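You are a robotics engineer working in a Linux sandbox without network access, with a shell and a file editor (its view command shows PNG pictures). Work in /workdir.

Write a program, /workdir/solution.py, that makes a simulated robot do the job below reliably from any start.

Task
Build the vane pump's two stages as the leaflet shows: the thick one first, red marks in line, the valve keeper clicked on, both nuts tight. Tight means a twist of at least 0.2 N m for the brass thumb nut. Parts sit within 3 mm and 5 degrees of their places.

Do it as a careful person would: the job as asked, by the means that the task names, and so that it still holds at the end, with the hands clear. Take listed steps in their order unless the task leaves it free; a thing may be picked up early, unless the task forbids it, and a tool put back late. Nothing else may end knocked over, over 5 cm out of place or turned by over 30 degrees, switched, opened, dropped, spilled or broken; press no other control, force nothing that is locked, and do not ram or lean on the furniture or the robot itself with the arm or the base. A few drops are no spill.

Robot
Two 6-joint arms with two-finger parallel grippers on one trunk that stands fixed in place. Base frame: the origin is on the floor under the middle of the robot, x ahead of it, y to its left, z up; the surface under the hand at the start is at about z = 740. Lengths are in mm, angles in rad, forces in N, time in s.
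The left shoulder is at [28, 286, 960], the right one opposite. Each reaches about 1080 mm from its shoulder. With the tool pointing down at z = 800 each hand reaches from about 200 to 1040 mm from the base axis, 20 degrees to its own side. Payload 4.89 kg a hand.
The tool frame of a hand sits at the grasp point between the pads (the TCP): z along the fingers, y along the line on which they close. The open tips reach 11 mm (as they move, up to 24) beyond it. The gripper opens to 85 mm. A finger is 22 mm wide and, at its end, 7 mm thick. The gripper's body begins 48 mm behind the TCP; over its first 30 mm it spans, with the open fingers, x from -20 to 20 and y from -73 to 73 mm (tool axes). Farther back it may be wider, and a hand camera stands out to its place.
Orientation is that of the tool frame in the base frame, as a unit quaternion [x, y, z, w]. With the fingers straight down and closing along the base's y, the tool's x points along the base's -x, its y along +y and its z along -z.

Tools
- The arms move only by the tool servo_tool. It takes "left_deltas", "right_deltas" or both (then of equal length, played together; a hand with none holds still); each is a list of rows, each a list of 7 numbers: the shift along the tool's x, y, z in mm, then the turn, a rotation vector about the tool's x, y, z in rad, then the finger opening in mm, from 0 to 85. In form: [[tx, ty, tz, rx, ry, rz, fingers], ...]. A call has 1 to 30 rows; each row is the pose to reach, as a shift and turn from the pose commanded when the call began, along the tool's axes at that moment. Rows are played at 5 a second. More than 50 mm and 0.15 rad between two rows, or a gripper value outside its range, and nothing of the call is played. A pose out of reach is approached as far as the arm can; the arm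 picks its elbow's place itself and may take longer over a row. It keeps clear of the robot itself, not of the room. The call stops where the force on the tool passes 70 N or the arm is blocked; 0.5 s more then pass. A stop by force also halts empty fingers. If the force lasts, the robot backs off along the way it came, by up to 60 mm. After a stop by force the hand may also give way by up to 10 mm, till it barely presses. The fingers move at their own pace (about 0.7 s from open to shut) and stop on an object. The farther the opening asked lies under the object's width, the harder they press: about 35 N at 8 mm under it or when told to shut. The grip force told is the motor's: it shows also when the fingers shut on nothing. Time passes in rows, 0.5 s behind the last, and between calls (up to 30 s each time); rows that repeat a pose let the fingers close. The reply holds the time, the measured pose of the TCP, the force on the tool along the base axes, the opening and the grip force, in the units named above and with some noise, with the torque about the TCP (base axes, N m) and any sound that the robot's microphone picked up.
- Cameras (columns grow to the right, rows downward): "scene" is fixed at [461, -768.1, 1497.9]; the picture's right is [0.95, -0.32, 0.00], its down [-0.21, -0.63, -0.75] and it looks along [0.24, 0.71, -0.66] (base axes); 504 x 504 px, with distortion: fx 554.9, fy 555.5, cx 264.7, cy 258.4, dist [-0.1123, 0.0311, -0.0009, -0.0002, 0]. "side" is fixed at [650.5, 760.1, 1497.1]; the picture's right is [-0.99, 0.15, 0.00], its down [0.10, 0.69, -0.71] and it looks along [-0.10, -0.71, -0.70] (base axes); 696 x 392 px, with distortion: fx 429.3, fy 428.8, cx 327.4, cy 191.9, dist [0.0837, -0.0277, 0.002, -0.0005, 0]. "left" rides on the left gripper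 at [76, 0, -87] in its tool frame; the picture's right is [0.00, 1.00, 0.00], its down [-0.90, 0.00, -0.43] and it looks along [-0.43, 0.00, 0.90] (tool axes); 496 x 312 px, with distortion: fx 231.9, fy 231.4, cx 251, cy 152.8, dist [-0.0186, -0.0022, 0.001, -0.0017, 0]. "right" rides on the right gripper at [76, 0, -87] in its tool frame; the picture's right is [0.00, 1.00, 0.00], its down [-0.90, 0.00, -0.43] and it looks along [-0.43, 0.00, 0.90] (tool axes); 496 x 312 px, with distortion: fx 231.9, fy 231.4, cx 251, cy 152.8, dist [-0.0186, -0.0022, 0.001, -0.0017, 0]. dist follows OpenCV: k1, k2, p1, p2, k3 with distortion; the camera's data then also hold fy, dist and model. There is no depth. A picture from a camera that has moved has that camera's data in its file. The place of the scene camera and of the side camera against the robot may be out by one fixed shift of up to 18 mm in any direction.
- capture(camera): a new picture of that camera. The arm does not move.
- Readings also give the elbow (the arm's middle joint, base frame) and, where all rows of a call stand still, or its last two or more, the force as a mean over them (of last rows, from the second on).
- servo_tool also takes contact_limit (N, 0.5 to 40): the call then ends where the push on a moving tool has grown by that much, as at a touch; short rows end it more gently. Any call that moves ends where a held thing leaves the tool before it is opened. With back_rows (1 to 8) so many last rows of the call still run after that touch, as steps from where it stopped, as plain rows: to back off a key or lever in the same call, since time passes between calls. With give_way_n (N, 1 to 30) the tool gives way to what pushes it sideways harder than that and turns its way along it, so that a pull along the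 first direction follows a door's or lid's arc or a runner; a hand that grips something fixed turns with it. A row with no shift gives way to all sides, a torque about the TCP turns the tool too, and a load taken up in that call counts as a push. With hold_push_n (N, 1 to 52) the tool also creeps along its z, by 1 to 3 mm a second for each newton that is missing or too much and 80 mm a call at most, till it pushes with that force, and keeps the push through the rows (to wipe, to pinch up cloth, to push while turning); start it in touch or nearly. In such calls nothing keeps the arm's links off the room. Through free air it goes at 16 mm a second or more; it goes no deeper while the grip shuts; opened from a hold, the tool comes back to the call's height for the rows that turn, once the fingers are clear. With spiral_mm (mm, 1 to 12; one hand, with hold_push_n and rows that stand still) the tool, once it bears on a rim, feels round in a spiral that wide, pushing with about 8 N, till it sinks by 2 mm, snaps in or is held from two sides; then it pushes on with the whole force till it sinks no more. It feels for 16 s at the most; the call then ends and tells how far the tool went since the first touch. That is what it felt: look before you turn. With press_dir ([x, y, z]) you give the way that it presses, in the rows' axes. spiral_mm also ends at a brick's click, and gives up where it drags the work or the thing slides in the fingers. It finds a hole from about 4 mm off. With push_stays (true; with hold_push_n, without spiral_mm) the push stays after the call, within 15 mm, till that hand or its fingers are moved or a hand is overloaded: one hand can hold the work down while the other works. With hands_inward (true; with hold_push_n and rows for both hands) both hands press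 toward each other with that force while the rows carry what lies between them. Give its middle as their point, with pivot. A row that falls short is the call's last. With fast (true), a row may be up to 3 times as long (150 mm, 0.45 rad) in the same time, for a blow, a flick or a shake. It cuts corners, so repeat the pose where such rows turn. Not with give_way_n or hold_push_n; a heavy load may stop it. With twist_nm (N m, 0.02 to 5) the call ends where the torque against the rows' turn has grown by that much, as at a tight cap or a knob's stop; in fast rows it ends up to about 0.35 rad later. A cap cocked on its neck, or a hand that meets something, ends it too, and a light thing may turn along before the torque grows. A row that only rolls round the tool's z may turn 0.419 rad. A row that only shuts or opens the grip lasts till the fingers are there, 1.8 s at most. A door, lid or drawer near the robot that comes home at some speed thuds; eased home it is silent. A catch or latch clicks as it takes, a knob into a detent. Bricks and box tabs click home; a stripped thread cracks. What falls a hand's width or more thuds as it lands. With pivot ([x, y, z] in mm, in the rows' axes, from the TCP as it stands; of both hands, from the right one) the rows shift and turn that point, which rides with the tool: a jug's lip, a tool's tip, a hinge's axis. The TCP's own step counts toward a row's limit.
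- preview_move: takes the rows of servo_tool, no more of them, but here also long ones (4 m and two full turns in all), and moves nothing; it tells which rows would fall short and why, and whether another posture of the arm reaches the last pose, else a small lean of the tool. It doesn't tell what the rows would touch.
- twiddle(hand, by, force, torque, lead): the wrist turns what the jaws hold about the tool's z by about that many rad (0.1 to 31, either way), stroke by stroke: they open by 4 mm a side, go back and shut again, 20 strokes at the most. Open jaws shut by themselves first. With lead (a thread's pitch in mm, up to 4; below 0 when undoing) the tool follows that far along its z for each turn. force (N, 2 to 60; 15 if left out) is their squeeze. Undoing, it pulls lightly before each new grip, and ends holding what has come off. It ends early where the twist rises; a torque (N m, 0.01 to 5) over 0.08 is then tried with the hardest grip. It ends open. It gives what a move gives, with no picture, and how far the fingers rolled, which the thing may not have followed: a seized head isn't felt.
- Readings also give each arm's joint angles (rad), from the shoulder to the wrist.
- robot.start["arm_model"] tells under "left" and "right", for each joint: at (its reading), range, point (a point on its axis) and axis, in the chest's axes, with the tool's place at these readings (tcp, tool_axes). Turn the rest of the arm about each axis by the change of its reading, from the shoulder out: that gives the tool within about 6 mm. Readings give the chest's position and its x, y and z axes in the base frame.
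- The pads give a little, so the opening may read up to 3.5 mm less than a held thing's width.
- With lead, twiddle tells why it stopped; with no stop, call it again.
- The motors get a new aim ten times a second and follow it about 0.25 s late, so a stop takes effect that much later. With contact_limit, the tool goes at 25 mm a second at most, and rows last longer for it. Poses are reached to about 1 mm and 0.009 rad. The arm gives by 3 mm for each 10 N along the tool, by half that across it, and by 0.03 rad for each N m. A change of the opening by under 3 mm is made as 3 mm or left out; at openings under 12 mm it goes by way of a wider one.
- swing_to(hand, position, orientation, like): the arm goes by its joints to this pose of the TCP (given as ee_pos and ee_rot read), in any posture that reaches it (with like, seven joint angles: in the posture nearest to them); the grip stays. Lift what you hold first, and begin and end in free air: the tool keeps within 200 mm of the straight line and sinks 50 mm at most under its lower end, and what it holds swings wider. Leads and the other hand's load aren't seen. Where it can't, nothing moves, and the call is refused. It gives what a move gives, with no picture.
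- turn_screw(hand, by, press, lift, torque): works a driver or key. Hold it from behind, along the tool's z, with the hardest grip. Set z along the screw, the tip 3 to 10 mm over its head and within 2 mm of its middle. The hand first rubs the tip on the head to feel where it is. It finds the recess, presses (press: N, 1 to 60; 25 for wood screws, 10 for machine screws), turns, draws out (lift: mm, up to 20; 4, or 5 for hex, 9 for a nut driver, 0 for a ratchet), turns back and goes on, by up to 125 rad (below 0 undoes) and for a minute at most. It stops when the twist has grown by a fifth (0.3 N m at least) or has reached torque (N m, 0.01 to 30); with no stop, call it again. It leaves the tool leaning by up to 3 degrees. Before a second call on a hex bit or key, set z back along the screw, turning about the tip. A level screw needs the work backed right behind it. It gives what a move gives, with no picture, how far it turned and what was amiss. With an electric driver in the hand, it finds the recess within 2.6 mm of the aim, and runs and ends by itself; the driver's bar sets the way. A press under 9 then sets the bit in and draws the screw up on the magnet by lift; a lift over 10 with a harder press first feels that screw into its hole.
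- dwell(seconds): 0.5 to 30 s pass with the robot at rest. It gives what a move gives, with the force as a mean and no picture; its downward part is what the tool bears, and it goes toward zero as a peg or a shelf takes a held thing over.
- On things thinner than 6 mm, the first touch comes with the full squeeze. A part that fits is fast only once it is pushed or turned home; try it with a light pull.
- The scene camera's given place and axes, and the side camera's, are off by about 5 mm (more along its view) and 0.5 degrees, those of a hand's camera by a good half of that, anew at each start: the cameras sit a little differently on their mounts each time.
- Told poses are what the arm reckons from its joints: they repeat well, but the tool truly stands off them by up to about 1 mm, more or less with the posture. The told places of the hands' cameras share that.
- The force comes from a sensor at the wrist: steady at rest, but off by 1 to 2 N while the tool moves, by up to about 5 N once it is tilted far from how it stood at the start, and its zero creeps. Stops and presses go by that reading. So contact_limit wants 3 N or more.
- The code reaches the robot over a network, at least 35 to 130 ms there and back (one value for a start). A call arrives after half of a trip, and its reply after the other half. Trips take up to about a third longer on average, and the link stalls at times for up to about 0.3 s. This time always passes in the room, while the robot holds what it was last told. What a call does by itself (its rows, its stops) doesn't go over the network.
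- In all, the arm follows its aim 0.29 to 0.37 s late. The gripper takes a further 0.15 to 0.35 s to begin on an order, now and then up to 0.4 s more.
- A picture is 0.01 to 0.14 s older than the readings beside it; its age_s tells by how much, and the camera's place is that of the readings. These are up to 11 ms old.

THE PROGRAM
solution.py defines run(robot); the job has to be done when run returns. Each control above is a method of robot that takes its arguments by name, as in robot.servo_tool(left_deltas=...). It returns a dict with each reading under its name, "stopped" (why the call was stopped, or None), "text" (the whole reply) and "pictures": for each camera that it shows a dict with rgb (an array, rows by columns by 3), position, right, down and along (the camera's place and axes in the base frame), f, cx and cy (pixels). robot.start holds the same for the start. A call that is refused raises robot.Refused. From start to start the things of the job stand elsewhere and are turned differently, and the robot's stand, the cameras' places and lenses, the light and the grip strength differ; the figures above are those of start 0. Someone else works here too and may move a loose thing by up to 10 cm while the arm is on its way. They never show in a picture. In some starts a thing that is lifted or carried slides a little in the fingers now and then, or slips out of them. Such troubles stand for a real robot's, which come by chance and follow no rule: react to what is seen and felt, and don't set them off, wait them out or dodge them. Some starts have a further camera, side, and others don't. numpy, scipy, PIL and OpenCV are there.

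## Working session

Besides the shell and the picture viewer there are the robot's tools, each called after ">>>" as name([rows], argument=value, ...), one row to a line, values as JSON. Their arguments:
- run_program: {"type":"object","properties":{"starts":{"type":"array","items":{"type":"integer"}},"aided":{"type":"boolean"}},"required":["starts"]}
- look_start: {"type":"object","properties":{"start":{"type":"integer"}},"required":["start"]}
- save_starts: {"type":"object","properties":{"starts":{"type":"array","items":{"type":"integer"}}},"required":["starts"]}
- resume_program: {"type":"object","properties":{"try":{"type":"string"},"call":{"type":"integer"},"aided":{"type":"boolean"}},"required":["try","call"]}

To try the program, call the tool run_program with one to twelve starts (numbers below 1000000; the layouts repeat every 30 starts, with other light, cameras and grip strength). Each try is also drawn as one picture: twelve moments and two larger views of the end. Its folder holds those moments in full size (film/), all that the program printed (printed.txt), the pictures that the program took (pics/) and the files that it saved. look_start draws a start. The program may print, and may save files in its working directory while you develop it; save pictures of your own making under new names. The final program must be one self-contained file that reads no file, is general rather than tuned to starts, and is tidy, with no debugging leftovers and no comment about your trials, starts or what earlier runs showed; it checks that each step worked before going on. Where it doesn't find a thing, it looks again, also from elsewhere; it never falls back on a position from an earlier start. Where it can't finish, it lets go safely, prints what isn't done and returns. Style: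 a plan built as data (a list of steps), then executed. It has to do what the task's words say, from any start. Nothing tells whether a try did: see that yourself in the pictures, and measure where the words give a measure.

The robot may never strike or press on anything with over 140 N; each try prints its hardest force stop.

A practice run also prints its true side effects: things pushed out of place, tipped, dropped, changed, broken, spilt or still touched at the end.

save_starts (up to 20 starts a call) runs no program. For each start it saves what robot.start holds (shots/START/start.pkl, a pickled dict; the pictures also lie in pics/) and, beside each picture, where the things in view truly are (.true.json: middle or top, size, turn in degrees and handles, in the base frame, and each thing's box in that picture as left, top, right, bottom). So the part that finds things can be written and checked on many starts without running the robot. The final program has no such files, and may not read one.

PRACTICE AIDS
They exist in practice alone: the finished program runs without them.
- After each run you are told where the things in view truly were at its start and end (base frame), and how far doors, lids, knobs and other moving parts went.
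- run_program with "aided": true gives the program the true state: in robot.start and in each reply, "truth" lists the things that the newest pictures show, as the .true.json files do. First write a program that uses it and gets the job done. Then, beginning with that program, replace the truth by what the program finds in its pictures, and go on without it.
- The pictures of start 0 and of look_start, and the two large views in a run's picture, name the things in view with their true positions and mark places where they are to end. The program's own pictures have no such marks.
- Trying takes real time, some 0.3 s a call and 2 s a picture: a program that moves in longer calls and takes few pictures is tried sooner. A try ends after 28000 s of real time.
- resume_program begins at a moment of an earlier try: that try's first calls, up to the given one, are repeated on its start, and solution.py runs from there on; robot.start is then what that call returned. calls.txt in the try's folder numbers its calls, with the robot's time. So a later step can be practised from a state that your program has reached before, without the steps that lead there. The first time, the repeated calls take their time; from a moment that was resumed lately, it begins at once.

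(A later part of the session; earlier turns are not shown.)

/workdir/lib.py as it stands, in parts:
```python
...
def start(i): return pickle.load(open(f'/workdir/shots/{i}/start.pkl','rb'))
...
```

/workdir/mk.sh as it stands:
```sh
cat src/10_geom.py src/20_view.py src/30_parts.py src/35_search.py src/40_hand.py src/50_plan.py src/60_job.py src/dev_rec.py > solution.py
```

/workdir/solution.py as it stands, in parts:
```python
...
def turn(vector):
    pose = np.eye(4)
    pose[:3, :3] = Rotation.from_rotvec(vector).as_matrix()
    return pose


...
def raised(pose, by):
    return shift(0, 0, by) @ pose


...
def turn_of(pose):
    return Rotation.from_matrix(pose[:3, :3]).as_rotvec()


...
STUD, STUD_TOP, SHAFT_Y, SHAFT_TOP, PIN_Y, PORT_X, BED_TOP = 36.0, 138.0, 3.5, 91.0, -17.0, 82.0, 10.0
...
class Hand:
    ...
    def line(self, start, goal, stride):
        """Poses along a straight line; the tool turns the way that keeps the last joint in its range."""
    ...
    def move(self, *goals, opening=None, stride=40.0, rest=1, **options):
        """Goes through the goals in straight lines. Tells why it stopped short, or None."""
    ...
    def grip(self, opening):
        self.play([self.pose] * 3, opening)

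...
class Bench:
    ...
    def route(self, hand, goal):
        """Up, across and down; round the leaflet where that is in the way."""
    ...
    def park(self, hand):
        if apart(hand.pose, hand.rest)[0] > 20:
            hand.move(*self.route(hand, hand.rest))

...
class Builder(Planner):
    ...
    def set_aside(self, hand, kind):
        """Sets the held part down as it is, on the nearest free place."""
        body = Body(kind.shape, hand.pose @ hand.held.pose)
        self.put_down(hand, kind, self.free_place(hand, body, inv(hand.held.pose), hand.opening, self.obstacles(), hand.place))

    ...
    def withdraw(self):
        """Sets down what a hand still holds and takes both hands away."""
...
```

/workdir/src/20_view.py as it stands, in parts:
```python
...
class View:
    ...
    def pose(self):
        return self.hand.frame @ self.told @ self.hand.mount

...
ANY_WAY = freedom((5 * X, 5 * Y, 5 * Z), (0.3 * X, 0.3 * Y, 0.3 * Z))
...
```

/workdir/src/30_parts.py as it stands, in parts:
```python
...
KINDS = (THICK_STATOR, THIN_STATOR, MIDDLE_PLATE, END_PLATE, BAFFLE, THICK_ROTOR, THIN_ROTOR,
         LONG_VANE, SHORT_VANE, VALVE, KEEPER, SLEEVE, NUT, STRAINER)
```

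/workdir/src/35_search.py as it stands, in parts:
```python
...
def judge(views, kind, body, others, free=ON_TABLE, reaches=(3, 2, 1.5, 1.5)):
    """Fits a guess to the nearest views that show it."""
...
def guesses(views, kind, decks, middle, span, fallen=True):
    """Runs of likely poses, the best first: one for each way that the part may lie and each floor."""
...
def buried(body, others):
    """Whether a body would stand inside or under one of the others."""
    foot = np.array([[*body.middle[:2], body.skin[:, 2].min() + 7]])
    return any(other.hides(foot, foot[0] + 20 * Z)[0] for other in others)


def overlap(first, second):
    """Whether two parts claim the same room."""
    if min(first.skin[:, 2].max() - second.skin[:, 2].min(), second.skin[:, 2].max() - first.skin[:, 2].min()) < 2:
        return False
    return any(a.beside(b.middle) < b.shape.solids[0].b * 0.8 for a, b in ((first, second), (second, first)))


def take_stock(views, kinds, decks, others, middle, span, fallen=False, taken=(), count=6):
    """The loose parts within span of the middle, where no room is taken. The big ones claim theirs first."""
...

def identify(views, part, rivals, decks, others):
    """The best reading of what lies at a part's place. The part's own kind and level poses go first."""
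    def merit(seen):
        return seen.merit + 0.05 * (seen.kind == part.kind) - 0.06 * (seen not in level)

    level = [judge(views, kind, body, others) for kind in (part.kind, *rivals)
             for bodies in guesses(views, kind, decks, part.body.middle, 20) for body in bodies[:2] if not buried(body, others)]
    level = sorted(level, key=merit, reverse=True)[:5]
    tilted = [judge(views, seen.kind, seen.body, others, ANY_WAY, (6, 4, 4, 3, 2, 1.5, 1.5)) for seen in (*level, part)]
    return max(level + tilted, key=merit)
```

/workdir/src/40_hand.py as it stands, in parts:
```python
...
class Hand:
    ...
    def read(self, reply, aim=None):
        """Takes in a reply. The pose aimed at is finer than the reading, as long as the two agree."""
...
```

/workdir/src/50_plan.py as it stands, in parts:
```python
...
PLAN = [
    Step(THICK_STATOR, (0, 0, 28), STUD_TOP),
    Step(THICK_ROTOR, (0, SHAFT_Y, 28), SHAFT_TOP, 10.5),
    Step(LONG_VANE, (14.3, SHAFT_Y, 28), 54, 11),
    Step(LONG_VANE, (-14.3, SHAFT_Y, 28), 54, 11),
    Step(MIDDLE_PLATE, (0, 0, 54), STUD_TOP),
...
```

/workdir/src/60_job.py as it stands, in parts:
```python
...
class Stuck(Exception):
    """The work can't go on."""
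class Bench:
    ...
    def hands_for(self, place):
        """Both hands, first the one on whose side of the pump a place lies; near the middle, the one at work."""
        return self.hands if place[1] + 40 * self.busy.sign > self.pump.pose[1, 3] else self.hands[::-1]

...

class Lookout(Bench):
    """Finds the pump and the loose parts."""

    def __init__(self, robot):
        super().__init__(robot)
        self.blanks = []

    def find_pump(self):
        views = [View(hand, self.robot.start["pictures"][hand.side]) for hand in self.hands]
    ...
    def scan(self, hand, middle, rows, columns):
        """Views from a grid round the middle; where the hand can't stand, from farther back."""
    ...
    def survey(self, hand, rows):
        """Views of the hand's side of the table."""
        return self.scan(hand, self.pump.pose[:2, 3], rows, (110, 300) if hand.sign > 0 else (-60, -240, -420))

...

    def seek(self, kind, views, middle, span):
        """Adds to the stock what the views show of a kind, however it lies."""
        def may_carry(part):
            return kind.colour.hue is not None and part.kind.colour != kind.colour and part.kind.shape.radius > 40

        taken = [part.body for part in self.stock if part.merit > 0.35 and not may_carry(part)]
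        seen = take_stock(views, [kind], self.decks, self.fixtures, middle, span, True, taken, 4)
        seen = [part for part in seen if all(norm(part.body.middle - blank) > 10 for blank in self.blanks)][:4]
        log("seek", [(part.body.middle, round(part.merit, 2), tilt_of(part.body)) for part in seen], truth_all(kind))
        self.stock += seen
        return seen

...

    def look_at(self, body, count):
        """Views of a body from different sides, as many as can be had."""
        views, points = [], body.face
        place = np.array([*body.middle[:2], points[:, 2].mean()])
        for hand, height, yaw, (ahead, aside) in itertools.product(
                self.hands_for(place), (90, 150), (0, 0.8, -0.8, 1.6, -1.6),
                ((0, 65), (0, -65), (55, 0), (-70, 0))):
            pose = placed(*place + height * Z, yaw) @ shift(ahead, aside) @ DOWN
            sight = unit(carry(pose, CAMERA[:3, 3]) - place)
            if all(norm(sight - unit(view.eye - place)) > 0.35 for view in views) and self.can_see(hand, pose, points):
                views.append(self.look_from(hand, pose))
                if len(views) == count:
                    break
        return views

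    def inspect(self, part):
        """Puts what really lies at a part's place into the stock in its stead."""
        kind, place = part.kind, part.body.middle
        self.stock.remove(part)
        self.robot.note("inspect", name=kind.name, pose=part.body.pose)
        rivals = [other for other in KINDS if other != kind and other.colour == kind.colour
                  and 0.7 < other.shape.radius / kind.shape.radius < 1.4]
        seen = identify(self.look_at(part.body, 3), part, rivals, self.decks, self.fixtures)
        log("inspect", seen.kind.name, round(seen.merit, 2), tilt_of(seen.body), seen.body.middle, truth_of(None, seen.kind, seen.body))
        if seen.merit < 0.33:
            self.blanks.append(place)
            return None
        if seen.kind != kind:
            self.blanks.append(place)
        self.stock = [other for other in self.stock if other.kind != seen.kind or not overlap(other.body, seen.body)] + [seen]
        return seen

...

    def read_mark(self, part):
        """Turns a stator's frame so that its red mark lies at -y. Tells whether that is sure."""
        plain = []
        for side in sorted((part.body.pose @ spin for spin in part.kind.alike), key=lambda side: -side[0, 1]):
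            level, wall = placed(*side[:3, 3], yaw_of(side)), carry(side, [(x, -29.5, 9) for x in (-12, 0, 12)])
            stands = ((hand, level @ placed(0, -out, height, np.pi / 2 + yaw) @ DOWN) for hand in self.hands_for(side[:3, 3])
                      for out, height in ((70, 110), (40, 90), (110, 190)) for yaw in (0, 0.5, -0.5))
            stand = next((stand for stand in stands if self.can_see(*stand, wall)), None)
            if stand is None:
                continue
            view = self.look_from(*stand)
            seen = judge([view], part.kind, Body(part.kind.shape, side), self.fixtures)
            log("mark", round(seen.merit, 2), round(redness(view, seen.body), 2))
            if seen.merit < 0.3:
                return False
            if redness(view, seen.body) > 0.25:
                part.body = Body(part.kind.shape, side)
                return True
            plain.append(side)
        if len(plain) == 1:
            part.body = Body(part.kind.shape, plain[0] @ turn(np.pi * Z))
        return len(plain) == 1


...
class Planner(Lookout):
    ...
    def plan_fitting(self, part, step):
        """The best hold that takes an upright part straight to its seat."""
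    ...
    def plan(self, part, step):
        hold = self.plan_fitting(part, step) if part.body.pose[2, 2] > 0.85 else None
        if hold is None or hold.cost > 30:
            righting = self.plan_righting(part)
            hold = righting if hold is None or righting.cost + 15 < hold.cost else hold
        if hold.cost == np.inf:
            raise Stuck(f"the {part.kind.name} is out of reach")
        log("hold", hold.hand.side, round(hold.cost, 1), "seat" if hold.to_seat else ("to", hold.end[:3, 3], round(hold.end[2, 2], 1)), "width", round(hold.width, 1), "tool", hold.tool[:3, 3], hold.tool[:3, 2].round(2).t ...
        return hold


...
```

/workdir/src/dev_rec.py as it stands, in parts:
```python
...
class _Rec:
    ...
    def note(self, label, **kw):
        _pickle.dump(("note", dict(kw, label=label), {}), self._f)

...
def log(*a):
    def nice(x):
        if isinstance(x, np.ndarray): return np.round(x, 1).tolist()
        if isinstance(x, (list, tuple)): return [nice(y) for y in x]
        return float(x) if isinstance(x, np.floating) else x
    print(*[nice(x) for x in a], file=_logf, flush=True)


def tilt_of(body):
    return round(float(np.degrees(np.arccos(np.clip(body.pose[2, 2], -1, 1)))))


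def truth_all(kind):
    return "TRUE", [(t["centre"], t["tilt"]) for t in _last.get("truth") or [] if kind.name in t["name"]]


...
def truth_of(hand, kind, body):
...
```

View /workdir/v/t20.png

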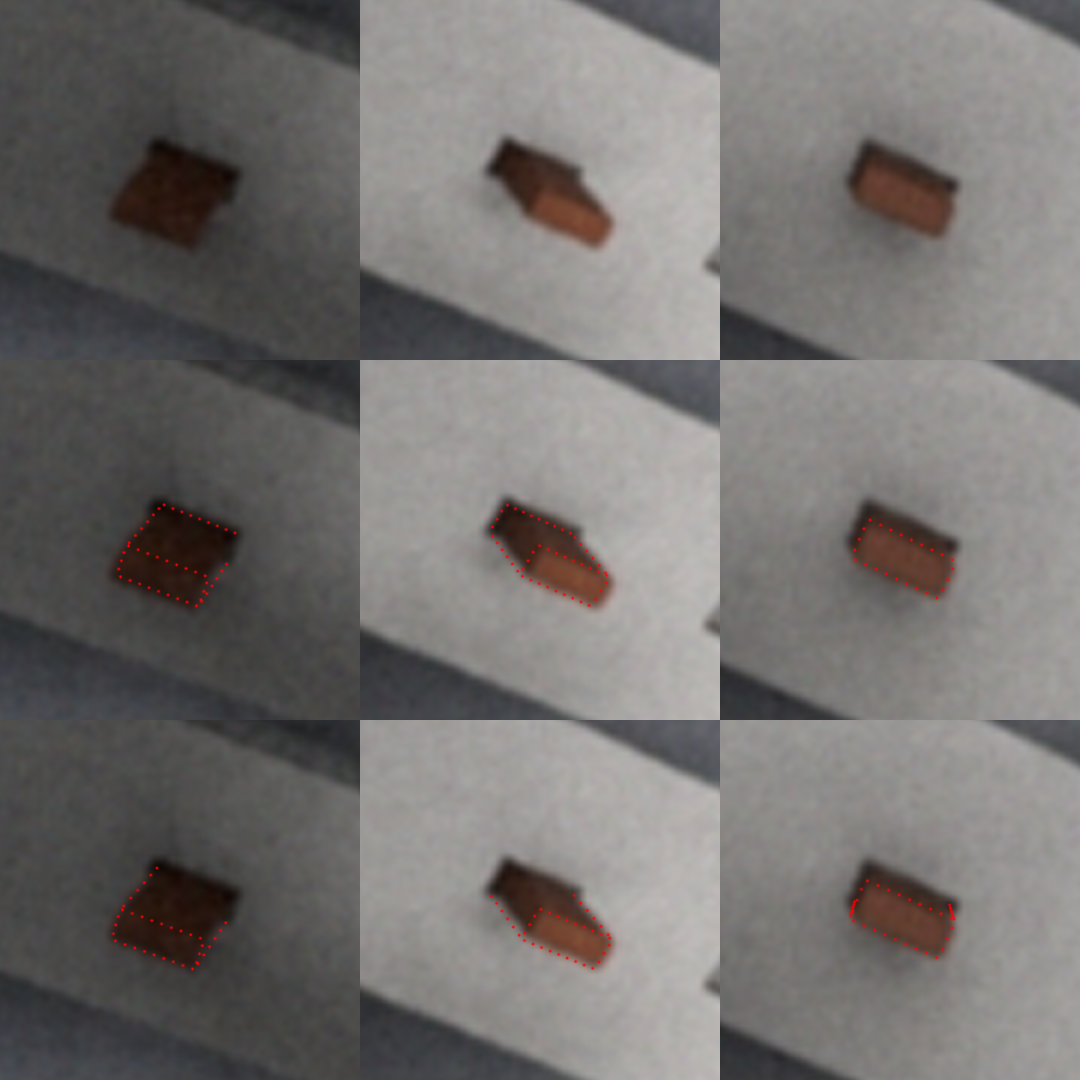

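```bash
cd /workdir; cp -r src old/src_019; python - <<'E'
import re
p='src/35_search.py'; s=open(p).read()
old=s[s.index('def identify('):]
new='''def identify(views, part, handicaps, decks, others):
    """The best reading of what lies at a part's place, of the kinds that have a handicap. Level poses go first."""
    def merit(seen):
        return seen.merit - handicaps[seen.kind] - 0.06 * (seen not in level)

    level = [judge(views, kind, body, others) for kind in handicaps
             for bodies in guesses(views, kind, decks, part.body.middle, 20) for body in bodies[:2] if not buried(body, others)]
    level = sorted(level, key=merit, reverse=True)[:5]
    tilted = [judge(views, seen.kind, seen.body, others, ANY_WAY, (6, 4, 4, 3, 2, 1.5, 1.5)) for seen in (*level, part)]
    return max(level + tilted, key=merit)
'''
open(p,'w').write(s.replace(old,new))
p='src/60_job.py'; s=open(p).read()
old=s[s.index('    def seek(self, kind'):s.index('    def look_at(')]
new='''    def seek(self, kind, views, middle, span, afresh=False):
        """Adds to the stock what the views show of a kind, however it lies. Afresh, no earlier finding rules a place out."""
        def may_carry(part):
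            return kind.colour.hue is not None and part.kind.colour != kind.colour and part.kind.shape.radius > 40

        if afresh:
            self.blanks = []
        taken = [part.body for part in self.stock if part.merit > SURE and not may_carry(part) and not afresh]
        seen = take_stock(views, [kind], self.decks, self.fixtures, middle, span, True, taken, 4)
        seen = [part for part in seen if all(norm(part.body.middle - blank) > 10 for blank in self.blanks)][:4]
        log("seek", [(part.body.middle, round(part.merit, 2), tilt_of(part.body)) for part in seen], truth_all(kind))
        self.stock += seen

    def seek_near(self, kind, place):
        self.robot.note("seek", name=kind.name, place=place)
        self.seek(kind, self.scan(self.hands_for(place)[0], place, (-130, -20, 90), (-90, 90)), place, 220)

    def seek_everywhere(self, kind, rows, afresh):
        self.robot.note("everywhere", name=kind.name)
        views = [view for hand in self.hands for view in self.survey(hand, rows)]
        self.seek(kind, views, self.pump.pose[:2, 3] + (10, -50), (380, 600), afresh)

'''
s=s.replace(old,new)
old=s[s.index('    def inspect(self, part)'):s.index('    def read_mark(')]
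new='''    def handicaps(self, part):
        """The kinds that a part may be. One whose parts are all known to be elsewhere is least likely."""
        handicaps = {part.kind: 0}
        for kind in KINDS:
            wanted = sum(step.kind == kind for step in PLAN[len(self.fitted):])
            known = sum(other.kind == kind and other.merit > SURE and not overlap(other.body, part.body) for other in self.stock)
            if wanted and kind.colour == part.kind.colour and 0.7 < kind.shape.radius / part.kind.shape.radius < 1.4:
                handicaps.setdefault(kind, 0.05 if known < wanted else 0.2)
        return handicaps

    def inspect(self, part):
        """Puts what really lies at a part's place into the stock in its stead. Returns it if it is of that kind."""
        self.stock.remove(part)
        self.robot.note("inspect", name=part.kind.name, pose=part.body.pose)
        seen = identify(self.look_at(part.body, 3), part, self.handicaps(part), self.decks, self.fixtures)
        log("inspect", seen.kind.name, round(seen.merit, 2), tilt_of(seen.body), seen.body.middle, truth_of(None, seen.kind, seen.body))
        if seen.merit > 0.33:
            self.stock = [other for other in self.stock if other.kind.colour != seen.kind.colour
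                          or not overlap(other.body, seen.body)] + [seen]
            if seen.kind == part.kind:
                return seen
        self.blanks.append(part.body.middle)
        if part.merit > SURE:
            self.seek_near(part.kind, part.body.middle)
        return None

    def find(self, kind):
        """A loose part of a kind, seen from close by. Where none is left, the whole table is searched."""
        for rows, afresh in ((), False), ((-270, -130, 10, 150), False), ((-320, -200, -70, 70, 200), True):
            if rows:
                self.seek_everywhere(kind, rows, afresh)
            while parts := [part for part in self.stock if part.kind == kind]:
                if seen := self.inspect(max(parts, key=lambda part: part.merit)):
                    return seen
        raise Stuck(f"no {kind.name} was found")

'''
s=s.replace(old,new)
s=s.replace('''        hold = self.plan_fitting(part, step) if part.body.pose[2, 2] > 0.85 else None
''','''        ready = part.body.pose[2, 2] > 0.85 and (not part.kind.marked or self.read_mark(part))
        hold = self.plan_fitting(part, step) if ready else None
''')
s=s.replace('''class Lookout(Bench):''','''SURE = 0.35


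class Lookout(Bench):''')
open(p,'w').write(s)
E
cat mk.sh; grep -n "0\.35" src/60_job.py
```

```text
cat src/10_geom.py src/20_view.py src/30_parts.py src/35_search.py src/40_hand.py src/50_plan.py src/60_job.py src/dev_rec.py > solution.py
108:SURE = 0.35
211:            if all(norm(sight - unit(view.eye - place)) > 0.35 for view in views) and self.can_see(hand, pose, points):
424:        if seen.merit < min(0.35, 0.7 * part.merit) or apart(seen.body.pose, hold.start)[0] > 3.5:
```

```bash
cd /workdir; cat > src/dev_drill.py <<'E'


# ---- development drill: the hand drops parts on purpose, to practise finding them again
_rng = None


class _Done(Exception):
    pass


def _drop(b, hand, step, seat):
    goal = raised(seat, STUD_TOP + 12 - step.seat[2]) @ inv(hand.held.pose)
    b.park(next(other for other in b.hands if other is not hand))
    b.busy = hand
    poses = [hand.pose]
    for corner in b.route(hand, goal):
        poses += hand.line(poses[-1], corner, 40)
    poses = poses[1:]
    k = int(_rng.integers(0, max(1, len(poses) - 1)))
    tilt = _rng.choice([0, _rng.uniform(0.2, 0.5)]) * _rng.choice([-1, 1]) * (step.kind.shape.radius < 40)
    first = max(0, k - 3)
    poses = [pose @ turn(tilt * Y) for pose in poses]
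    hand.move(*poses[:first + 1], rest=0)
    last = poses[first + 1:k + 3] or poses[-1:]
    rows = [[*s[:3, 3].tolist(), *turn_of(s).tolist(), min(85, hand.asked + 16 * (first + 1 + i >= k))] for i, s in enumerate(inv(hand.pose) @ p for p in last)]
    rows += rows[-1:]
    hand.held = None
    hand.read(b.robot.servo_tool(**{f"{hand.side}_deltas": rows}))
    hand.grip(hand.asked)
    hand.move(hand.pose @ turn(-tilt * Y))
    log("DROP row", k, "of", len(poses), "tilt", round(float(tilt), 2))
    raise Slipped


class _Driller(Builder):
    drops = 0
    done = ()

    @property
    def fixtures(self):
        return super().fixtures + list(self.done)

    def insert(self, hand, step, seat):
        if self.drops:
            self.drops -= 1
            _drop(self, hand, step, seat)
        if MODE == "A":
            self.set_aside(hand, step.kind)
            self.done += (self.stock.pop().body,)
            raise _Done
        return super().insert(hand, step, seat)

    def fit(self, step):
        self.drops = int(_rng.random() < CHANCE.get(step.kind.name, 0))
        if MODE == "B":
            return super().fit(step)
        try:
            if self.drops:
                super().fit(step)
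        except _Done:
            log("DRILL OK", step.kind.name)
        except Stuck as trouble:
            log("DRILL FAILED", step.kind.name, trouble, truth_all(step.kind))
            self.withdraw()


Builder = _Driller
_run2 = run


def run(robot):
    global _rng
    _rng = np.random.default_rng([SEED, int(robot.start["pictures"]["left"]["rgb"].sum())])
    _run2(robot)
E
cat > mkd.sh <<'E'
# mkd.sh MODE SEED 'CHANCE dict'
sh mk.sh; cat src/dev_drill.py >> solution.py; printf '\n\nMODE, SEED, CHANCE = "%s", %s, %s\n' "$1" "$2" "$3" >> solution.py
E
sh mkd.sh A 1 '{k: 1 for k in ("exhaust valve", "valve keeper", "spacer sleeve", "thumb nut", "inlet strainer", "short vane", "thin rotor")}'; tail -3 solution.py; python -c "import solution"
```

```text
MODE, SEED, CHANCE = "A", 1, {k: 1 for k in ("exhaust valve", "valve keeper", "spacer sleeve", "thumb nut", "inlet strainer", "short vane", "thin rotor")}
```

>>> run_program(starts=[15,17,18,20,21,22], aided=true)

```text
start 15: the program ran to its end; ended at 1886 s after 1088 calls; force stops 0; side effects: none; picture: runs/020_start15/film.png
truly, at the start (base frame, mm): thick stator middle [674.0, 220.0, 753.0], turned 115.0 degrees; thick rotor middle [602.0, 463.0, 753.0], turned -125.0 degrees; long vane middle [427.0, 24.0, 761.0], turned -94.0 degrees; long vane middle [424.0, -16.0, 761.0], turned -94.0 degrees; thin stator middle [464.0, 321.0, 749.0], turned 133.0 degrees; thin rotor middle [522.0, 515.0, 749.0], turned 135.0 degrees; short vane middle [579.0, -45.0, 749.0], turned -178.0 degrees; short vane middle [363.0, -140.0, 749.0], turned -154.0 degrees; black middle plate middle [419.0, 128.0, 745.0], turned 24.0 degrees; silver end plate middle [403.0, 453.0, 755.0], turned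 -143.0 degrees; exhaust valve middle [662.0, 50.0, 745.0], turned 52.0 degrees; inlet strainer middle [348.0, -103.0, 755.0], turned -21.0 degrees; blue oil baffle middle [677.0, -148.0, 756.0], turned -107.0 degrees; spacer sleeve middle [424.0, 211.0, 753.0], turned -134.0 degrees; spacer sleeve middle [557.0, -258.0, 753.0], turned 118.0 degrees; valve keeper middle [501.0, -62.0, 746.0], turned 138.0 degrees
truly, at the end (base frame, mm): thick stator middle [674.0, 220.0, 753.0], turned 115.0 degrees; thick rotor middle [602.0, 463.0, 753.0], turned -125.0 degrees; long vane middle [426.0, 24.0, 761.0], turned -94.0 degrees; long vane middle [423.0, -16.0, 761.0], turned -94.0 degrees; thin stator middle [464.0, 321.0, 749.0], turned 133.0 degrees; thin rotor middle [519.0, 450.0, 749.0], turned 72.0 degrees; short vane middle [609.0, -90.0, 749.0], turned 153.0 degrees; short vane middle [459.0, 12.0, 742.0], turned 168.0 degrees; black middle plate middle [419.0, 128.0, 745.0], turned 24.0 degrees; silver end plate middle [403.0, 453.0, 755.0], turned -143.0 degrees; exhaust valve middle [489.0, -149.0, 745.0], turned -66.0 degrees; inlet strainer middle [502.0, -6.0, 750.0], turned -25.0 degrees; blue oil baffle middle [677.0, -148.0, 756.0], turned -107.0 degrees; spacer sleeve middle [349.0, 182.0, 746.0], turned -73.0 degrees; spacer sleeve middle [580.0, -239.0, 753.0], turned 170.0 degrees; valve keeper middle [550.0, -180.0, 746.0], turned 83.0 degrees
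The pump is built.

start 17: the program ran to its end; ended at 2197 s after 1239 calls; force stops 1, the hardest at 70 N; side effects: none; picture: runs/020_start17/film.png
truly, at the start (base frame, mm): thick stator middle [900.0, 259.0, 753.0], turned 59.0 degrees; thick rotor middle [852.0, 35.0, 753.0], turned -22.0 degrees; long vane middle [570.0, -267.0, 761.0], turned -66.0 degrees; long vane middle [587.0, -304.0, 761.0], turned -66.0 degrees; thin stator middle [609.0, 22.0, 749.0], turned 13.0 degrees; thin rotor middle [516.0, 225.0, 749.0], turned -7.0 degrees; short vane middle [868.0, -66.0, 749.0], turned 51.0 degrees; short vane middle [550.0, -66.0, 749.0], turned -29.0 degrees; black middle plate middle [739.0, 188.0, 745.0], turned 7.0 degrees; silver end plate middle [620.0, 315.0, 755.0], turned 150.0 degrees; exhaust valve middle [709.0, -242.0, 745.0], turned 138.0 degrees; inlet strainer middle [598.0, -183.0, 755.0], turned -115.0 degrees; blue oil baffle middle [805.0, -278.0, 756.0], turned -106.0 degrees; spacer sleeve middle [713.0, 119.0, 753.0], turned -10.0 degrees; spacer sleeve middle [860.0, -149.0, 753.0], turned -178.0 degrees; valve keeper middle [621.0, -48.0, 746.0], turned -64.0 degrees
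truly, at the end (base frame, mm): thick stator middle [900.0, 259.0, 753.0], turned 59.0 degrees; thick rotor middle [852.0, 35.0, 753.0], turned -22.0 degrees; long vane middle [570.0, -267.0, 761.0], turned -66.0 degrees; long vane middle [587.0, -304.0, 761.0], turned -66.0 degrees; thin stator middle [610.0, 22.0, 749.0], turned 13.0 degrees; thin rotor middle [549.0, 209.0, 749.0], turned 50.0 degrees; short vane middle [819.0, -59.0, 749.0], turned -40.0 degrees; short vane middle [614.0, 31.0, 742.0], turned -127.0 degrees; black middle plate middle [739.0, 188.0, 745.0], turned 7.0 degrees; silver end plate middle [620.0, 315.0, 755.0], turned 150.0 degrees; exhaust valve middle [704.0, -29.0, 773.0], turned -153.0 degrees; inlet strainer middle [579.0, -150.0, 755.0], turned -57.0 degrees; blue oil baffle middle [807.0, -279.0, 756.0], turned -101.0 degrees; spacer sleeve middle [663.0, 92.0, 746.0], turned -16.0 degrees; spacer sleeve middle [860.0, -149.0, 753.0], turned -178.0 degrees; valve keeper middle [521.0, -61.0, 747.0], turned -31.0 degrees
The pump is built.

start 18: the program ran to its end; ended at 1480 s after 897 calls; force stops 0; side effects: none; picture: runs/020_start18/film.png
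truly, at the start (base frame, mm): thick stator middle [781.0, 116.0, 753.0], turned 99.0 degrees; thick rotor middle [604.0, 280.0, 753.0], turned 113.0 degrees; long vane middle [543.0, -201.0, 761.0], turned -124.0 degrees; long vane middle [521.0, -234.0, 761.0], turned -124.0 degrees; thin stator middle [503.0, -12.0, 749.0], turned -86.0 degrees; thin rotor middle [767.0, 233.0, 749.0], turned 83.0 degrees; short vane middle [648.0, -36.0, 759.0], turned -140.0 degrees; short vane middle [437.0, 20.0, 749.0], turned -85.0 degrees; black middle plate middle [535.0, 149.0, 745.0], turned 59.0 degrees; silver end plate middle [489.0, 264.0, 755.0], turned -160.0 degrees; exhaust valve middle [579.0, -38.0, 745.0], turned -44.0 degrees; inlet strainer middle [610.0, -223.0, 755.0], turned 81.0 degrees; blue oil baffle middle [773.0, -226.0, 756.0], turned -60.0 degrees; spacer sleeve middle [447.0, -14.0, 753.0], turned -7.0 degrees; spacer sleeve middle [769.0, -49.0, 753.0], turned 89.0 degrees; valve keeper middle [726.0, -376.0, 746.0], turned -81.0 degrees
truly, at the end (base frame, mm): thick stator middle [781.0, 116.0, 753.0], turned 99.0 degrees; thick rotor middle [604.0, 280.0, 753.0], turned 113.0 degrees; long vane middle [543.0, -201.0, 761.0], turned -124.0 degrees; long vane middle [521.0, -234.0, 761.0], turned -124.0 degrees; thin stator middle [503.0, -12.0, 749.0], turned -86.0 degrees; thin rotor middle [680.0, 200.0, 749.0], turned 15.0 degrees; short vane middle [560.0, -99.0, 749.0], turned 130.0 degrees; short vane middle [469.0, 80.0, 749.0], turned 28.0 degrees; black middle plate middle [535.0, 149.0, 745.0], turned 59.0 degrees; silver end plate middle [489.0, 264.0, 755.0], turned -160.0 degrees; exhaust valve middle [469.0, -129.0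, 745.0], turned 46.0 degrees; inlet strainer middle [649.0, -189.0, 755.0], turned 69.0 degrees; blue oil baffle middle [773.0, -226.0, 756.0], turned -60.0 degrees; spacer sleeve middle [496.0, -15.0, 746.0], turned 103.0 degrees; spacer sleeve middle [680.0, -249.0, 753.0], turned 41.0 degrees; valve keeper middle [673.0, -51.0, 776.0], turned -30.0 degrees
The pump is built.

start 20: the program ran to its end; ended at 3443 s after 1992 calls; force stops 0; side effects: none; picture: runs/020_start20/film.png
truly, at the start (base frame, mm): thick stator middle [715.0, 207.0, 753.0], turned -65.0 degrees; thick rotor middle [604.0, 368.0, 753.0], turned 43.0 degrees; long vane middle [446.0, -116.0, 761.0], turned -80.0 degrees; long vane middle [453.0, -155.0, 761.0], turned -80.0 degrees; thin stator middle [592.0, 218.0, 749.0], turned -84.0 degrees; thin rotor middle [720.0, 365.0, 749.0], turned 48.0 degrees; short vane middle [717.0, -89.0, 749.0], turned -167.0 degrees; short vane middle [535.0, -320.0, 749.0], turned -51.0 degrees; black middle plate middle [486.0, 342.0, 745.0], turned -12.0 degrees; silver end plate middle [475.0, 39.0, 755.0], turned 4.0 degrees; exhaust valve middle [715.0, -229.0, 745.0], turned -159.0 degrees; inlet strainer middle [812.0, -253.0, 755.0], turned -176.0 degrees; blue oil baffle middle [579.0, -240.0, 756.0], turned -84.0 degrees; spacer sleeve middle [426.0, -323.0, 753.0], turned 106.0 degrees; spacer sleeve middle [775.0, 86.0, 753.0], turned 91.0 degrees; valve keeper middle [714.0, -190.0, 746.0], turned 2.0 degrees
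truly, at the end (base frame, mm): thick stator middle [716.0, 208.0, 753.0], turned -64.0 degrees; thick rotor middle [604.0, 368.0, 753.0], turned 43.0 degrees; long vane middle [420.0, 20.0, 753.0], turned 41.0 degrees; long vane middle [452.0, -178.0, 756.0], turned 6.0 degrees; thin stator middle [592.0, 218.0, 749.0], turned -84.0 degrees; thin rotor middle [674.0, 160.0, 758.0], turned 156.0 degrees; short vane middle [509.0, 14.0, 761.0], turned -123.0 degrees; short vane middle [509.0, -309.0, 749.0], turned -52.0 degrees; black middle plate middle [486.0, 342.0, 745.0], turned -12.0 degrees; silver end plate middle [473.0, 33.0, 755.0], turned 1.0 degrees; exhaust valve middle [509.0, -69.0, 745.0], turned 50.0 degrees; inlet strainer middle [826.0, -288.0, 750.0], turned 176.0 degrees; blue oil baffle middle [579.0, -240.0, 756.0], turned -84.0 degrees; spacer sleeve middle [654.0, -133.0, 746.0], turned 173.0 degrees; spacer sleeve middle [768.0, 107.0, 746.0], turned 2.0 degrees; valve keeper middle [719.0, -309.0, 747.0], turned 61.0 degrees
The pump is built.

start 21: the program ran to its end; ended at 1836 s after 1068 calls; force stops 0; side effects: none; picture: runs/020_start21/film.png
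truly, at the start (base frame, mm): thick stator middle [846.0, 179.0, 753.0], turned -93.0 degrees; thick rotor middle [909.0, 301.0, 753.0], turned -66.0 degrees; long vane middle [660.0, -225.0, 761.0], turned -93.0 degrees; long vane middle [658.0, -265.0, 761.0], turned -93.0 degrees; thin stator middle [783.0, 344.0, 749.0], turned 114.0 degrees; thin rotor middle [650.0, 237.0, 749.0], turned -40.0 degrees; short vane middle [760.0, -325.0, 749.0], turned 5.0 degrees; short vane middle [574.0, -378.0, 749.0], turned -17.0 degrees; black middle plate middle [646.0, -58.0, 745.0], turned -177.0 degrees; silver end plate middle [643.0, 333.0, 755.0], turned 30.0 degrees; exhaust valve middle [784.0, -160.0, 745.0], turned 96.0 degrees; inlet strainer middle [873.0, -373.0, 755.0], turned 81.0 degrees; blue oil baffle middle [882.0, -237.0, 756.0], turned -88.0 degrees; spacer sleeve middle [658.0, 68.0, 753.0], turned -59.0 degrees; spacer sleeve middle [754.0, -206.0, 753.0], turned -110.0 degrees; valve keeper middle [744.0, -142.0, 746.0], turned 116.0 degrees
truly, at the end (base frame, mm): thick stator middle [846.0, 179.0, 753.0], turned -93.0 degrees; thick rotor middle [909.0, 301.0, 753.0], turned -66.0 degrees; long vane middle [660.0, -225.0, 761.0], turned -93.0 degrees; long vane middle [658.0, -265.0, 761.0], turned -93.0 degrees; thin stator middle [783.0, 344.0, 749.0], turned 114.0 degrees; thin rotor middle [600.0, 230.0, 749.0], turned 34.0 degrees; short vane middle [779.0, -281.0, 749.0], turned -26.0 degrees; short vane middle [630.0, -57.0, 752.0], turned 178.0 degrees; black middle plate middle [646.0, -58.0, 745.0], turned -177.0 degrees; silver end plate middle [643.0, 333.0, 755.0], turned 30.0 degrees; exhaust valve middle [809.0, -339.0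, 745.0], turned 131.0 degrees; inlet strainer middle [892.0, -364.0, 750.0], turned 39.0 degrees; blue oil baffle middle [882.0, -237.0, 756.0], turned -88.0 degrees; spacer sleeve middle [691.0, 68.0, 746.0], turned -13.0 degrees; spacer sleeve middle [749.0, -220.0, 753.0], turned -110.0 degrees; valve keeper middle [570.0, -190.0, 746.0], turned 150.0 degrees
The pump is built.

start 22: the program ran to its end; ended at 1643 s after 1010 calls; force stops 0; side effects: none; picture: runs/020_start22/film.png
truly, at the start (base frame, mm): thick stator middle [397.0, 15.0, 753.0], turned 131.0 degrees; thick rotor middle [647.0, 334.0, 753.0], turned -178.0 degrees; long vane middle [434.0, -170.0, 761.0], turned -92.0 degrees; long vane middle [432.0, -210.0, 761.0], turned -92.0 degrees; thin stator middle [618.0, 236.0, 749.0], turned 69.0 degrees; thin rotor middle [578.0, 348.0, 749.0], turned -49.0 degrees; short vane middle [367.0, -211.0, 749.0], turned 154.0 degrees; short vane middle [483.0, -54.0, 749.0], turned -27.0 degrees; black middle plate middle [432.0, 151.0, 745.0], turned -39.0 degrees; silver end plate middle [461.0, 336.0, 755.0], turned 91.0 degrees; exhaust valve middle [661.0, 15.0, 745.0], turned 94.0 degrees; inlet strainer middle [548.0, -242.0, 755.0], turned 141.0 degrees; blue oil baffle middle [667.0, -266.0, 756.0], turned -105.0 degrees; spacer sleeve middle [498.0, 26.0, 753.0], turned -115.0 degrees; spacer sleeve middle [441.0, -92.0, 753.0], turned 97.0 degrees; valve keeper middle [359.0, -111.0, 746.0], turned 154.0 degrees
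truly, at the end (base frame, mm): thick stator middle [397.0, 15.0, 753.0], turned 131.0 degrees; thick rotor middle [647.0, 334.0, 753.0], turned -178.0 degrees; long vane middle [434.0, -170.0, 761.0], turned -92.0 degrees; long vane middle [432.0, -210.0, 761.0], turned -92.0 degrees; thin stator middle [618.0, 236.0, 749.0], turned 69.0 degrees; thin rotor middle [490.0, 230.0, 749.0], turned -144.0 degrees; short vane middle [399.0, -370.0, 749.0], turned -178.0 degrees; short vane middle [487.0, -240.0, 742.0], turned -37.0 degrees; black middle plate middle [432.0, 151.0, 745.0], turned -39.0 degrees; silver end plate middle [461.0, 336.0, 755.0], turned 91.0 degrees; exhaust valve middle [670.0, 20.0, 745.0], turned -63.0 degrees; inlet strainer middle [570.0, -63.0, 765.0], turned -60.0 degrees; blue oil baffle middle [667.0, -266.0, 756.0], turned -105.0 degrees; spacer sleeve middle [460.0, -70.0, 753.0], turned -176.0 degrees; spacer sleeve middle [522.0, -33.0, 763.0], turned 91.0 degrees; valve keeper middle [359.0, -86.0, 747.0], turned -139.0 degrees
The pump is built.
```

```bash
cd /workdir; grep -h "DRILL" runs/020_start*/log.txt | cut -d' ' -f1-4 | sort | uniq -c; grep "DRILL FAILED" runs/020_start*/log.txt | cut -c1-250
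```

```text
      1 DRILL FAILED exhaust valve
      3 DRILL FAILED inlet strainer
      4 DRILL FAILED short vane
      8 DRILL FAILED spacer sleeve
      1 DRILL FAILED thin rotor
      2 DRILL FAILED thumb nut
      1 DRILL FAILED valve keeper
      5 DRILL OK exhaust valve
      2 DRILL OK inlet strainer
      8 DRILL OK short vane
      4 DRILL OK spacer sleeve
      5 DRILL OK thin rotor
     10 DRILL OK thumb nut
      5 DRILL OK valve keeper
runs/020_start15/log.txt:DRILL FAILED short vane the short vane did not go in ['TRUE', [[[609.0, -90.0, 749.0], 0], [[459.0, 12.0, 742.0], 90]]]
runs/020_start15/log.txt:DRILL FAILED spacer sleeve the spacer sleeve did not go in ['TRUE', [[[349.0, 182.0, 746.0], 90], [[580.0, -239.0, 753.0], 0]]]
runs/020_start15/log.txt:DRILL FAILED inlet strainer no inlet strainer was found ['TRUE', [[[502.0, -6.0, 750.0], 82]]]
runs/020_start17/log.txt:DRILL FAILED short vane the short vane did not go in ['TRUE', [[[819.0, -59.0, 749.0], 0], [[614.0, 31.0, 742.0], 90]]]
runs/020_start17/log.txt:DRILL FAILED exhaust valve no exhaust valve was found ['TRUE', [[[704.0, -29.0, 773.0], 0]]]
runs/020_start17/log.txt:DRILL FAILED spacer sleeve the spacer sleeve did not go in ['TRUE', [[[663.0, 92.0, 746.0], 90], [[860.0, -149.0, 753.0], 0]]]
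runs/020_start17/log.txt:DRILL FAILED spacer sleeve the spacer sleeve did not go in ['TRUE', [[[663.0, 92.0, 746.0], 90], [[860.0, -149.0, 753.0], 0]]]
runs/020_start18/log.txt:DRILL FAILED valve keeper no valve keeper was found ['TRUE', [[[673.0, -51.0, 776.0], 0]]]
runs/020_start18/log.txt:DRILL FAILED spacer sleeve no spacer sleeve was found ['TRUE', [[[496.0, -15.0, 746.0], 90], [[680.0, -249.0, 753.0], 0]]]
runs/020_start18/log.txt:DRILL FAILED thumb nut no thumb nut was found ['TRUE', []]
runs/020_start20/log.txt:DRILL FAILED thin rotor the thin rotor did not go in ['TRUE', [[[674.0, 160.0, 758.0], 90]]]
runs/020_start20/log.txt:DRILL FAILED spacer sleeve the spacer sleeve did not go in ['TRUE', [[[606.0, -131.0, 746.0], 90], [[768.0, 107.0, 746.0], 90]]]
runs/020_start20/log.txt:DRILL FAILED spacer sleeve the spacer sleeve did not go in ['TRUE', [[[606.0, -131.0, 746.0], 90], [[768.0, 107.0, 746.0], 90]]]
runs/020_start20/log.txt:DRILL FAILED thumb nut no thumb nut was found ['TRUE', []]
runs/020_start20/log.txt:DRILL FAILED inlet strainer no inlet strainer was found ['TRUE', [[[826.0, -288.0, 750.0], 82]]]
runs/020_start21/log.txt:DRILL FAILED short vane the short vane did not go in ['TRUE', [[[779.0, -281.0, 749.0], 0], [[629.0, -57.0, 752.0], 90]]]
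runs/020_start21/log.txt:DRILL FAILED spacer sleeve the spacer sleeve did not go in ['TRUE', [[[691.0, 68.0, 746.0], 90], [[749.0, -220.0, 753.0], 0]]]
runs/020_start21/log.txt:DRILL FAILED inlet strainer no inlet strainer was found ['TRUE', [[[892.0, -364.0, 750.0], 82]]]
runs/020_start22/log.txt:DRILL FAILED short vane the short vane did not go in ['TRUE', [[[399.0, -370.0, 749.0], 0], [[487.0, -240.0, 742.0], 90]]]
runs/020_start22/log.txt:DRILL FAILED spacer sleeve the spacer sleeve did not go in ['TRUE', [[[460.0, -70.0, 753.0], 0], [[522.0, -33.0, 763.0], 0]]]
```

```bash
cd /workdir; cat > fl.sh <<'E'
# fl.sh RUN START "name" [lines] : the log of the drill steps of a part
awk -v n="$3" '/^=====/{p=index($0,n)>0} p' runs/$1_start$2/log.txt | cut -c1-${5:-150} | head -${4:-30}
E
sh fl.sh 020 15 "short vane" 44 | tail -28; echo; sh fl.sh 020 15 "spacer sleeve" 26
```

```text
===== short vane call 157
inspect short vane 0.57 90 [402.1, -90.3, 760.9] TRUE [-0.1, 0.3, -0.9] yaw 1 tilt 90
hold right 6.6 ['to', [399.9, -209.5, 757.0], -1.0] width 5.0 tool [-21.9, 0.0, -3.5] [0.92, -0.0, 0.39]
hover 0.76 [0.3, -0.0, 0.0]
grip 5.2 33.5 [-0.1, 0.4, -0.4]
gauge [-0.2, 0.3, 0.0] [0.0, 0.2, 0.1] 0.37 TRUE [-0.9, -0.3, -0.7] yaw -126 tilt 90
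down [0.1, -0.9, -0.1] [1.9, 1.3, 2.6] stopped in row 7 (right hand): the force on the tool changed by as much as was asked; the commanded pose now li
inspect short vane 0.62 0 [400.2, -209.1, 748.7] TRUE [-0.2, -0.9, 0.3] yaw -1 tilt 0
hold right 2.7 seat width 5 tool [2.3, 0.0, 33.9] [0.03, 0.0, -1.0]
hover 0.68 [-0.1, -0.4, 0.0]
grip 4.8 33.3 [0.2, -0.2, 0.1]
gauge [-0.2, 0.2, -0.1] [0.0, 0.3, -0.0] 0.52 TRUE [-0.2, -0.3, -0.4] yaw 180 tilt 1
DROP row 16 of 31 tilt -0.5
SLIPPED [515.7, 19.7, 872.3]
seek [[[459.0, 13.6, 742.6], 0.36, 90]] ['TRUE', [[[609.0, -90.0, 749.0], 0], [[459.0, 13.0, 742.0], 90]]]
inspect short vane 0.52 90 [459.7, 14.0, 742.5] TRUE [-0.7, -1.0, -0.5] yaw 2 tilt 90
hold right 39.9 ['to', [498.4, -149.5, 746.0], 0.0] width 17.0 tool [-16.6, 25.2, 8.5] [0.5, -0.87, -0.0]
hover 0.66 [-1.6, 0.2, 0.0]
grip 7.2 0.0 [1.4, 1.0, 3.1]
inspect short vane 0.44 90 [459.5, 13.5, 742.7] TRUE [-0.5, -0.5, -0.7] yaw 3 tilt 90
hold right 42.4 ['to', [481.4, -149.5, 742.5], 0.0] width 17.0 tool [-15.7, 25.4, 8.5] [0.39, -0.92, 0.0]
hover 0.59 [-0.3, 0.6, 0.0]
grip 7.2 0.0 [1.4, 1.4, 2.3]
inspect short vane 0.46 91 [459.6, 15.7, 743.5] TRUE [0.4, -0.7, -1.5] yaw 3 tilt 90
hold right 62.5 ['to', [481.4, -149.5, 742.8], -0.0] width 17.0 tool [-17.2, 24.0, 8.5] [0.45, -0.9, -0.0]
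hover 0.55 [-0.3, -0.6, 0.0]
grip 8.0 0.1 [1.1, 1.0, 2.2]
inspect short vane 0.45 90 [460.3, 16.0, 742.7] TRUE [-0.3, -1.0, -0.7] yaw 2 tilt 90

===== spacer sleeve call 574
inspect spacer sleeve 0.65 0 [556.8, -258.0, 753.2] TRUE [0.2, 0.0, -0.2] yaw 118 tilt 0
hold right 1.5 seat width 14 tool [-0.0, 0.0, 36.9] [0.0, 0.0, -1.0]
hover 0.55 [0.2, -0.1, 0.0]
grip 14.0 29.4 [0.3, 0.9, 1.0]
gauge [-0.2, -0.1, 0.2] [-0.0, -0.3, -0.0] 0.44 TRUE [-0.5, 0.2, -0.3] yaw 178 tilt 0
  ! 591 None ['heard: thud']
DROP row 11 of 18 tilt 0.0
SLIPPED [567.6, 21.9, 914.5]
seek [[[565.1, -8.0, 763.2], 0.63, 0], [[439.5, 42.4, 761.6], 0.36, 90], [[428.7, -55.9, 761.6], 0.27, 90]] ['TRUE', [[[424.0, 211.0, 753.0], 0], [[56
inspect spacer sleeve 0.71 0 [565.4, -8.0, 763.3] TRUE [-0.4, 0.0, -0.3] yaw 155 tilt 0
hold right 1.7 seat width 14 tool [-0.0, 0.0, 36.9] [0.0, 0.0, -1.0]
hover 0.63 [0.1, 0.0, 0.0]
grip 13.6 25.0 [0.3, 1.0, 0.7]
gauge [-0.5, -0.2, 0.4] [0.0, -0.3, -0.0] 0.33 TRUE [0.0, 0.0, 0.0] yaw -145 tilt 0
down [0.5, 0.2, -0.4] [0.7, 1.4, 0.9] stopped in row 8 (right hand): the force on the tool changed by as much as was asked; the commanded pose now lie
DRILL OK spacer sleeve
===== spacer sleeve call 626
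inspect spacer sleeve 0.65 0 [424.8, 211.5, 752.9] TRUE [-0.8, -0.5, 0.1] yaw -134 tilt 0
hold left 1.5 seat width 14 tool [-0.0, 0.0, 36.9] [0.0, 0.0, -1.0]
hover 0.54 [0.3, 0.3, 0.0]
grip 12.8 25.8 [-1.5, -0.5, 0.8]
gauge [-0.4, -0.1, 0.0] [0.0, -0.2, -0.0] 0.46 TRUE [-0.0, -1.1, -0.3] yaw 157 tilt 0
  ! 643 None ['heard: thud']
DROP row 7 of 13 tilt 0.3
SLIPPED [533.5, 170.0, 927.1]
```

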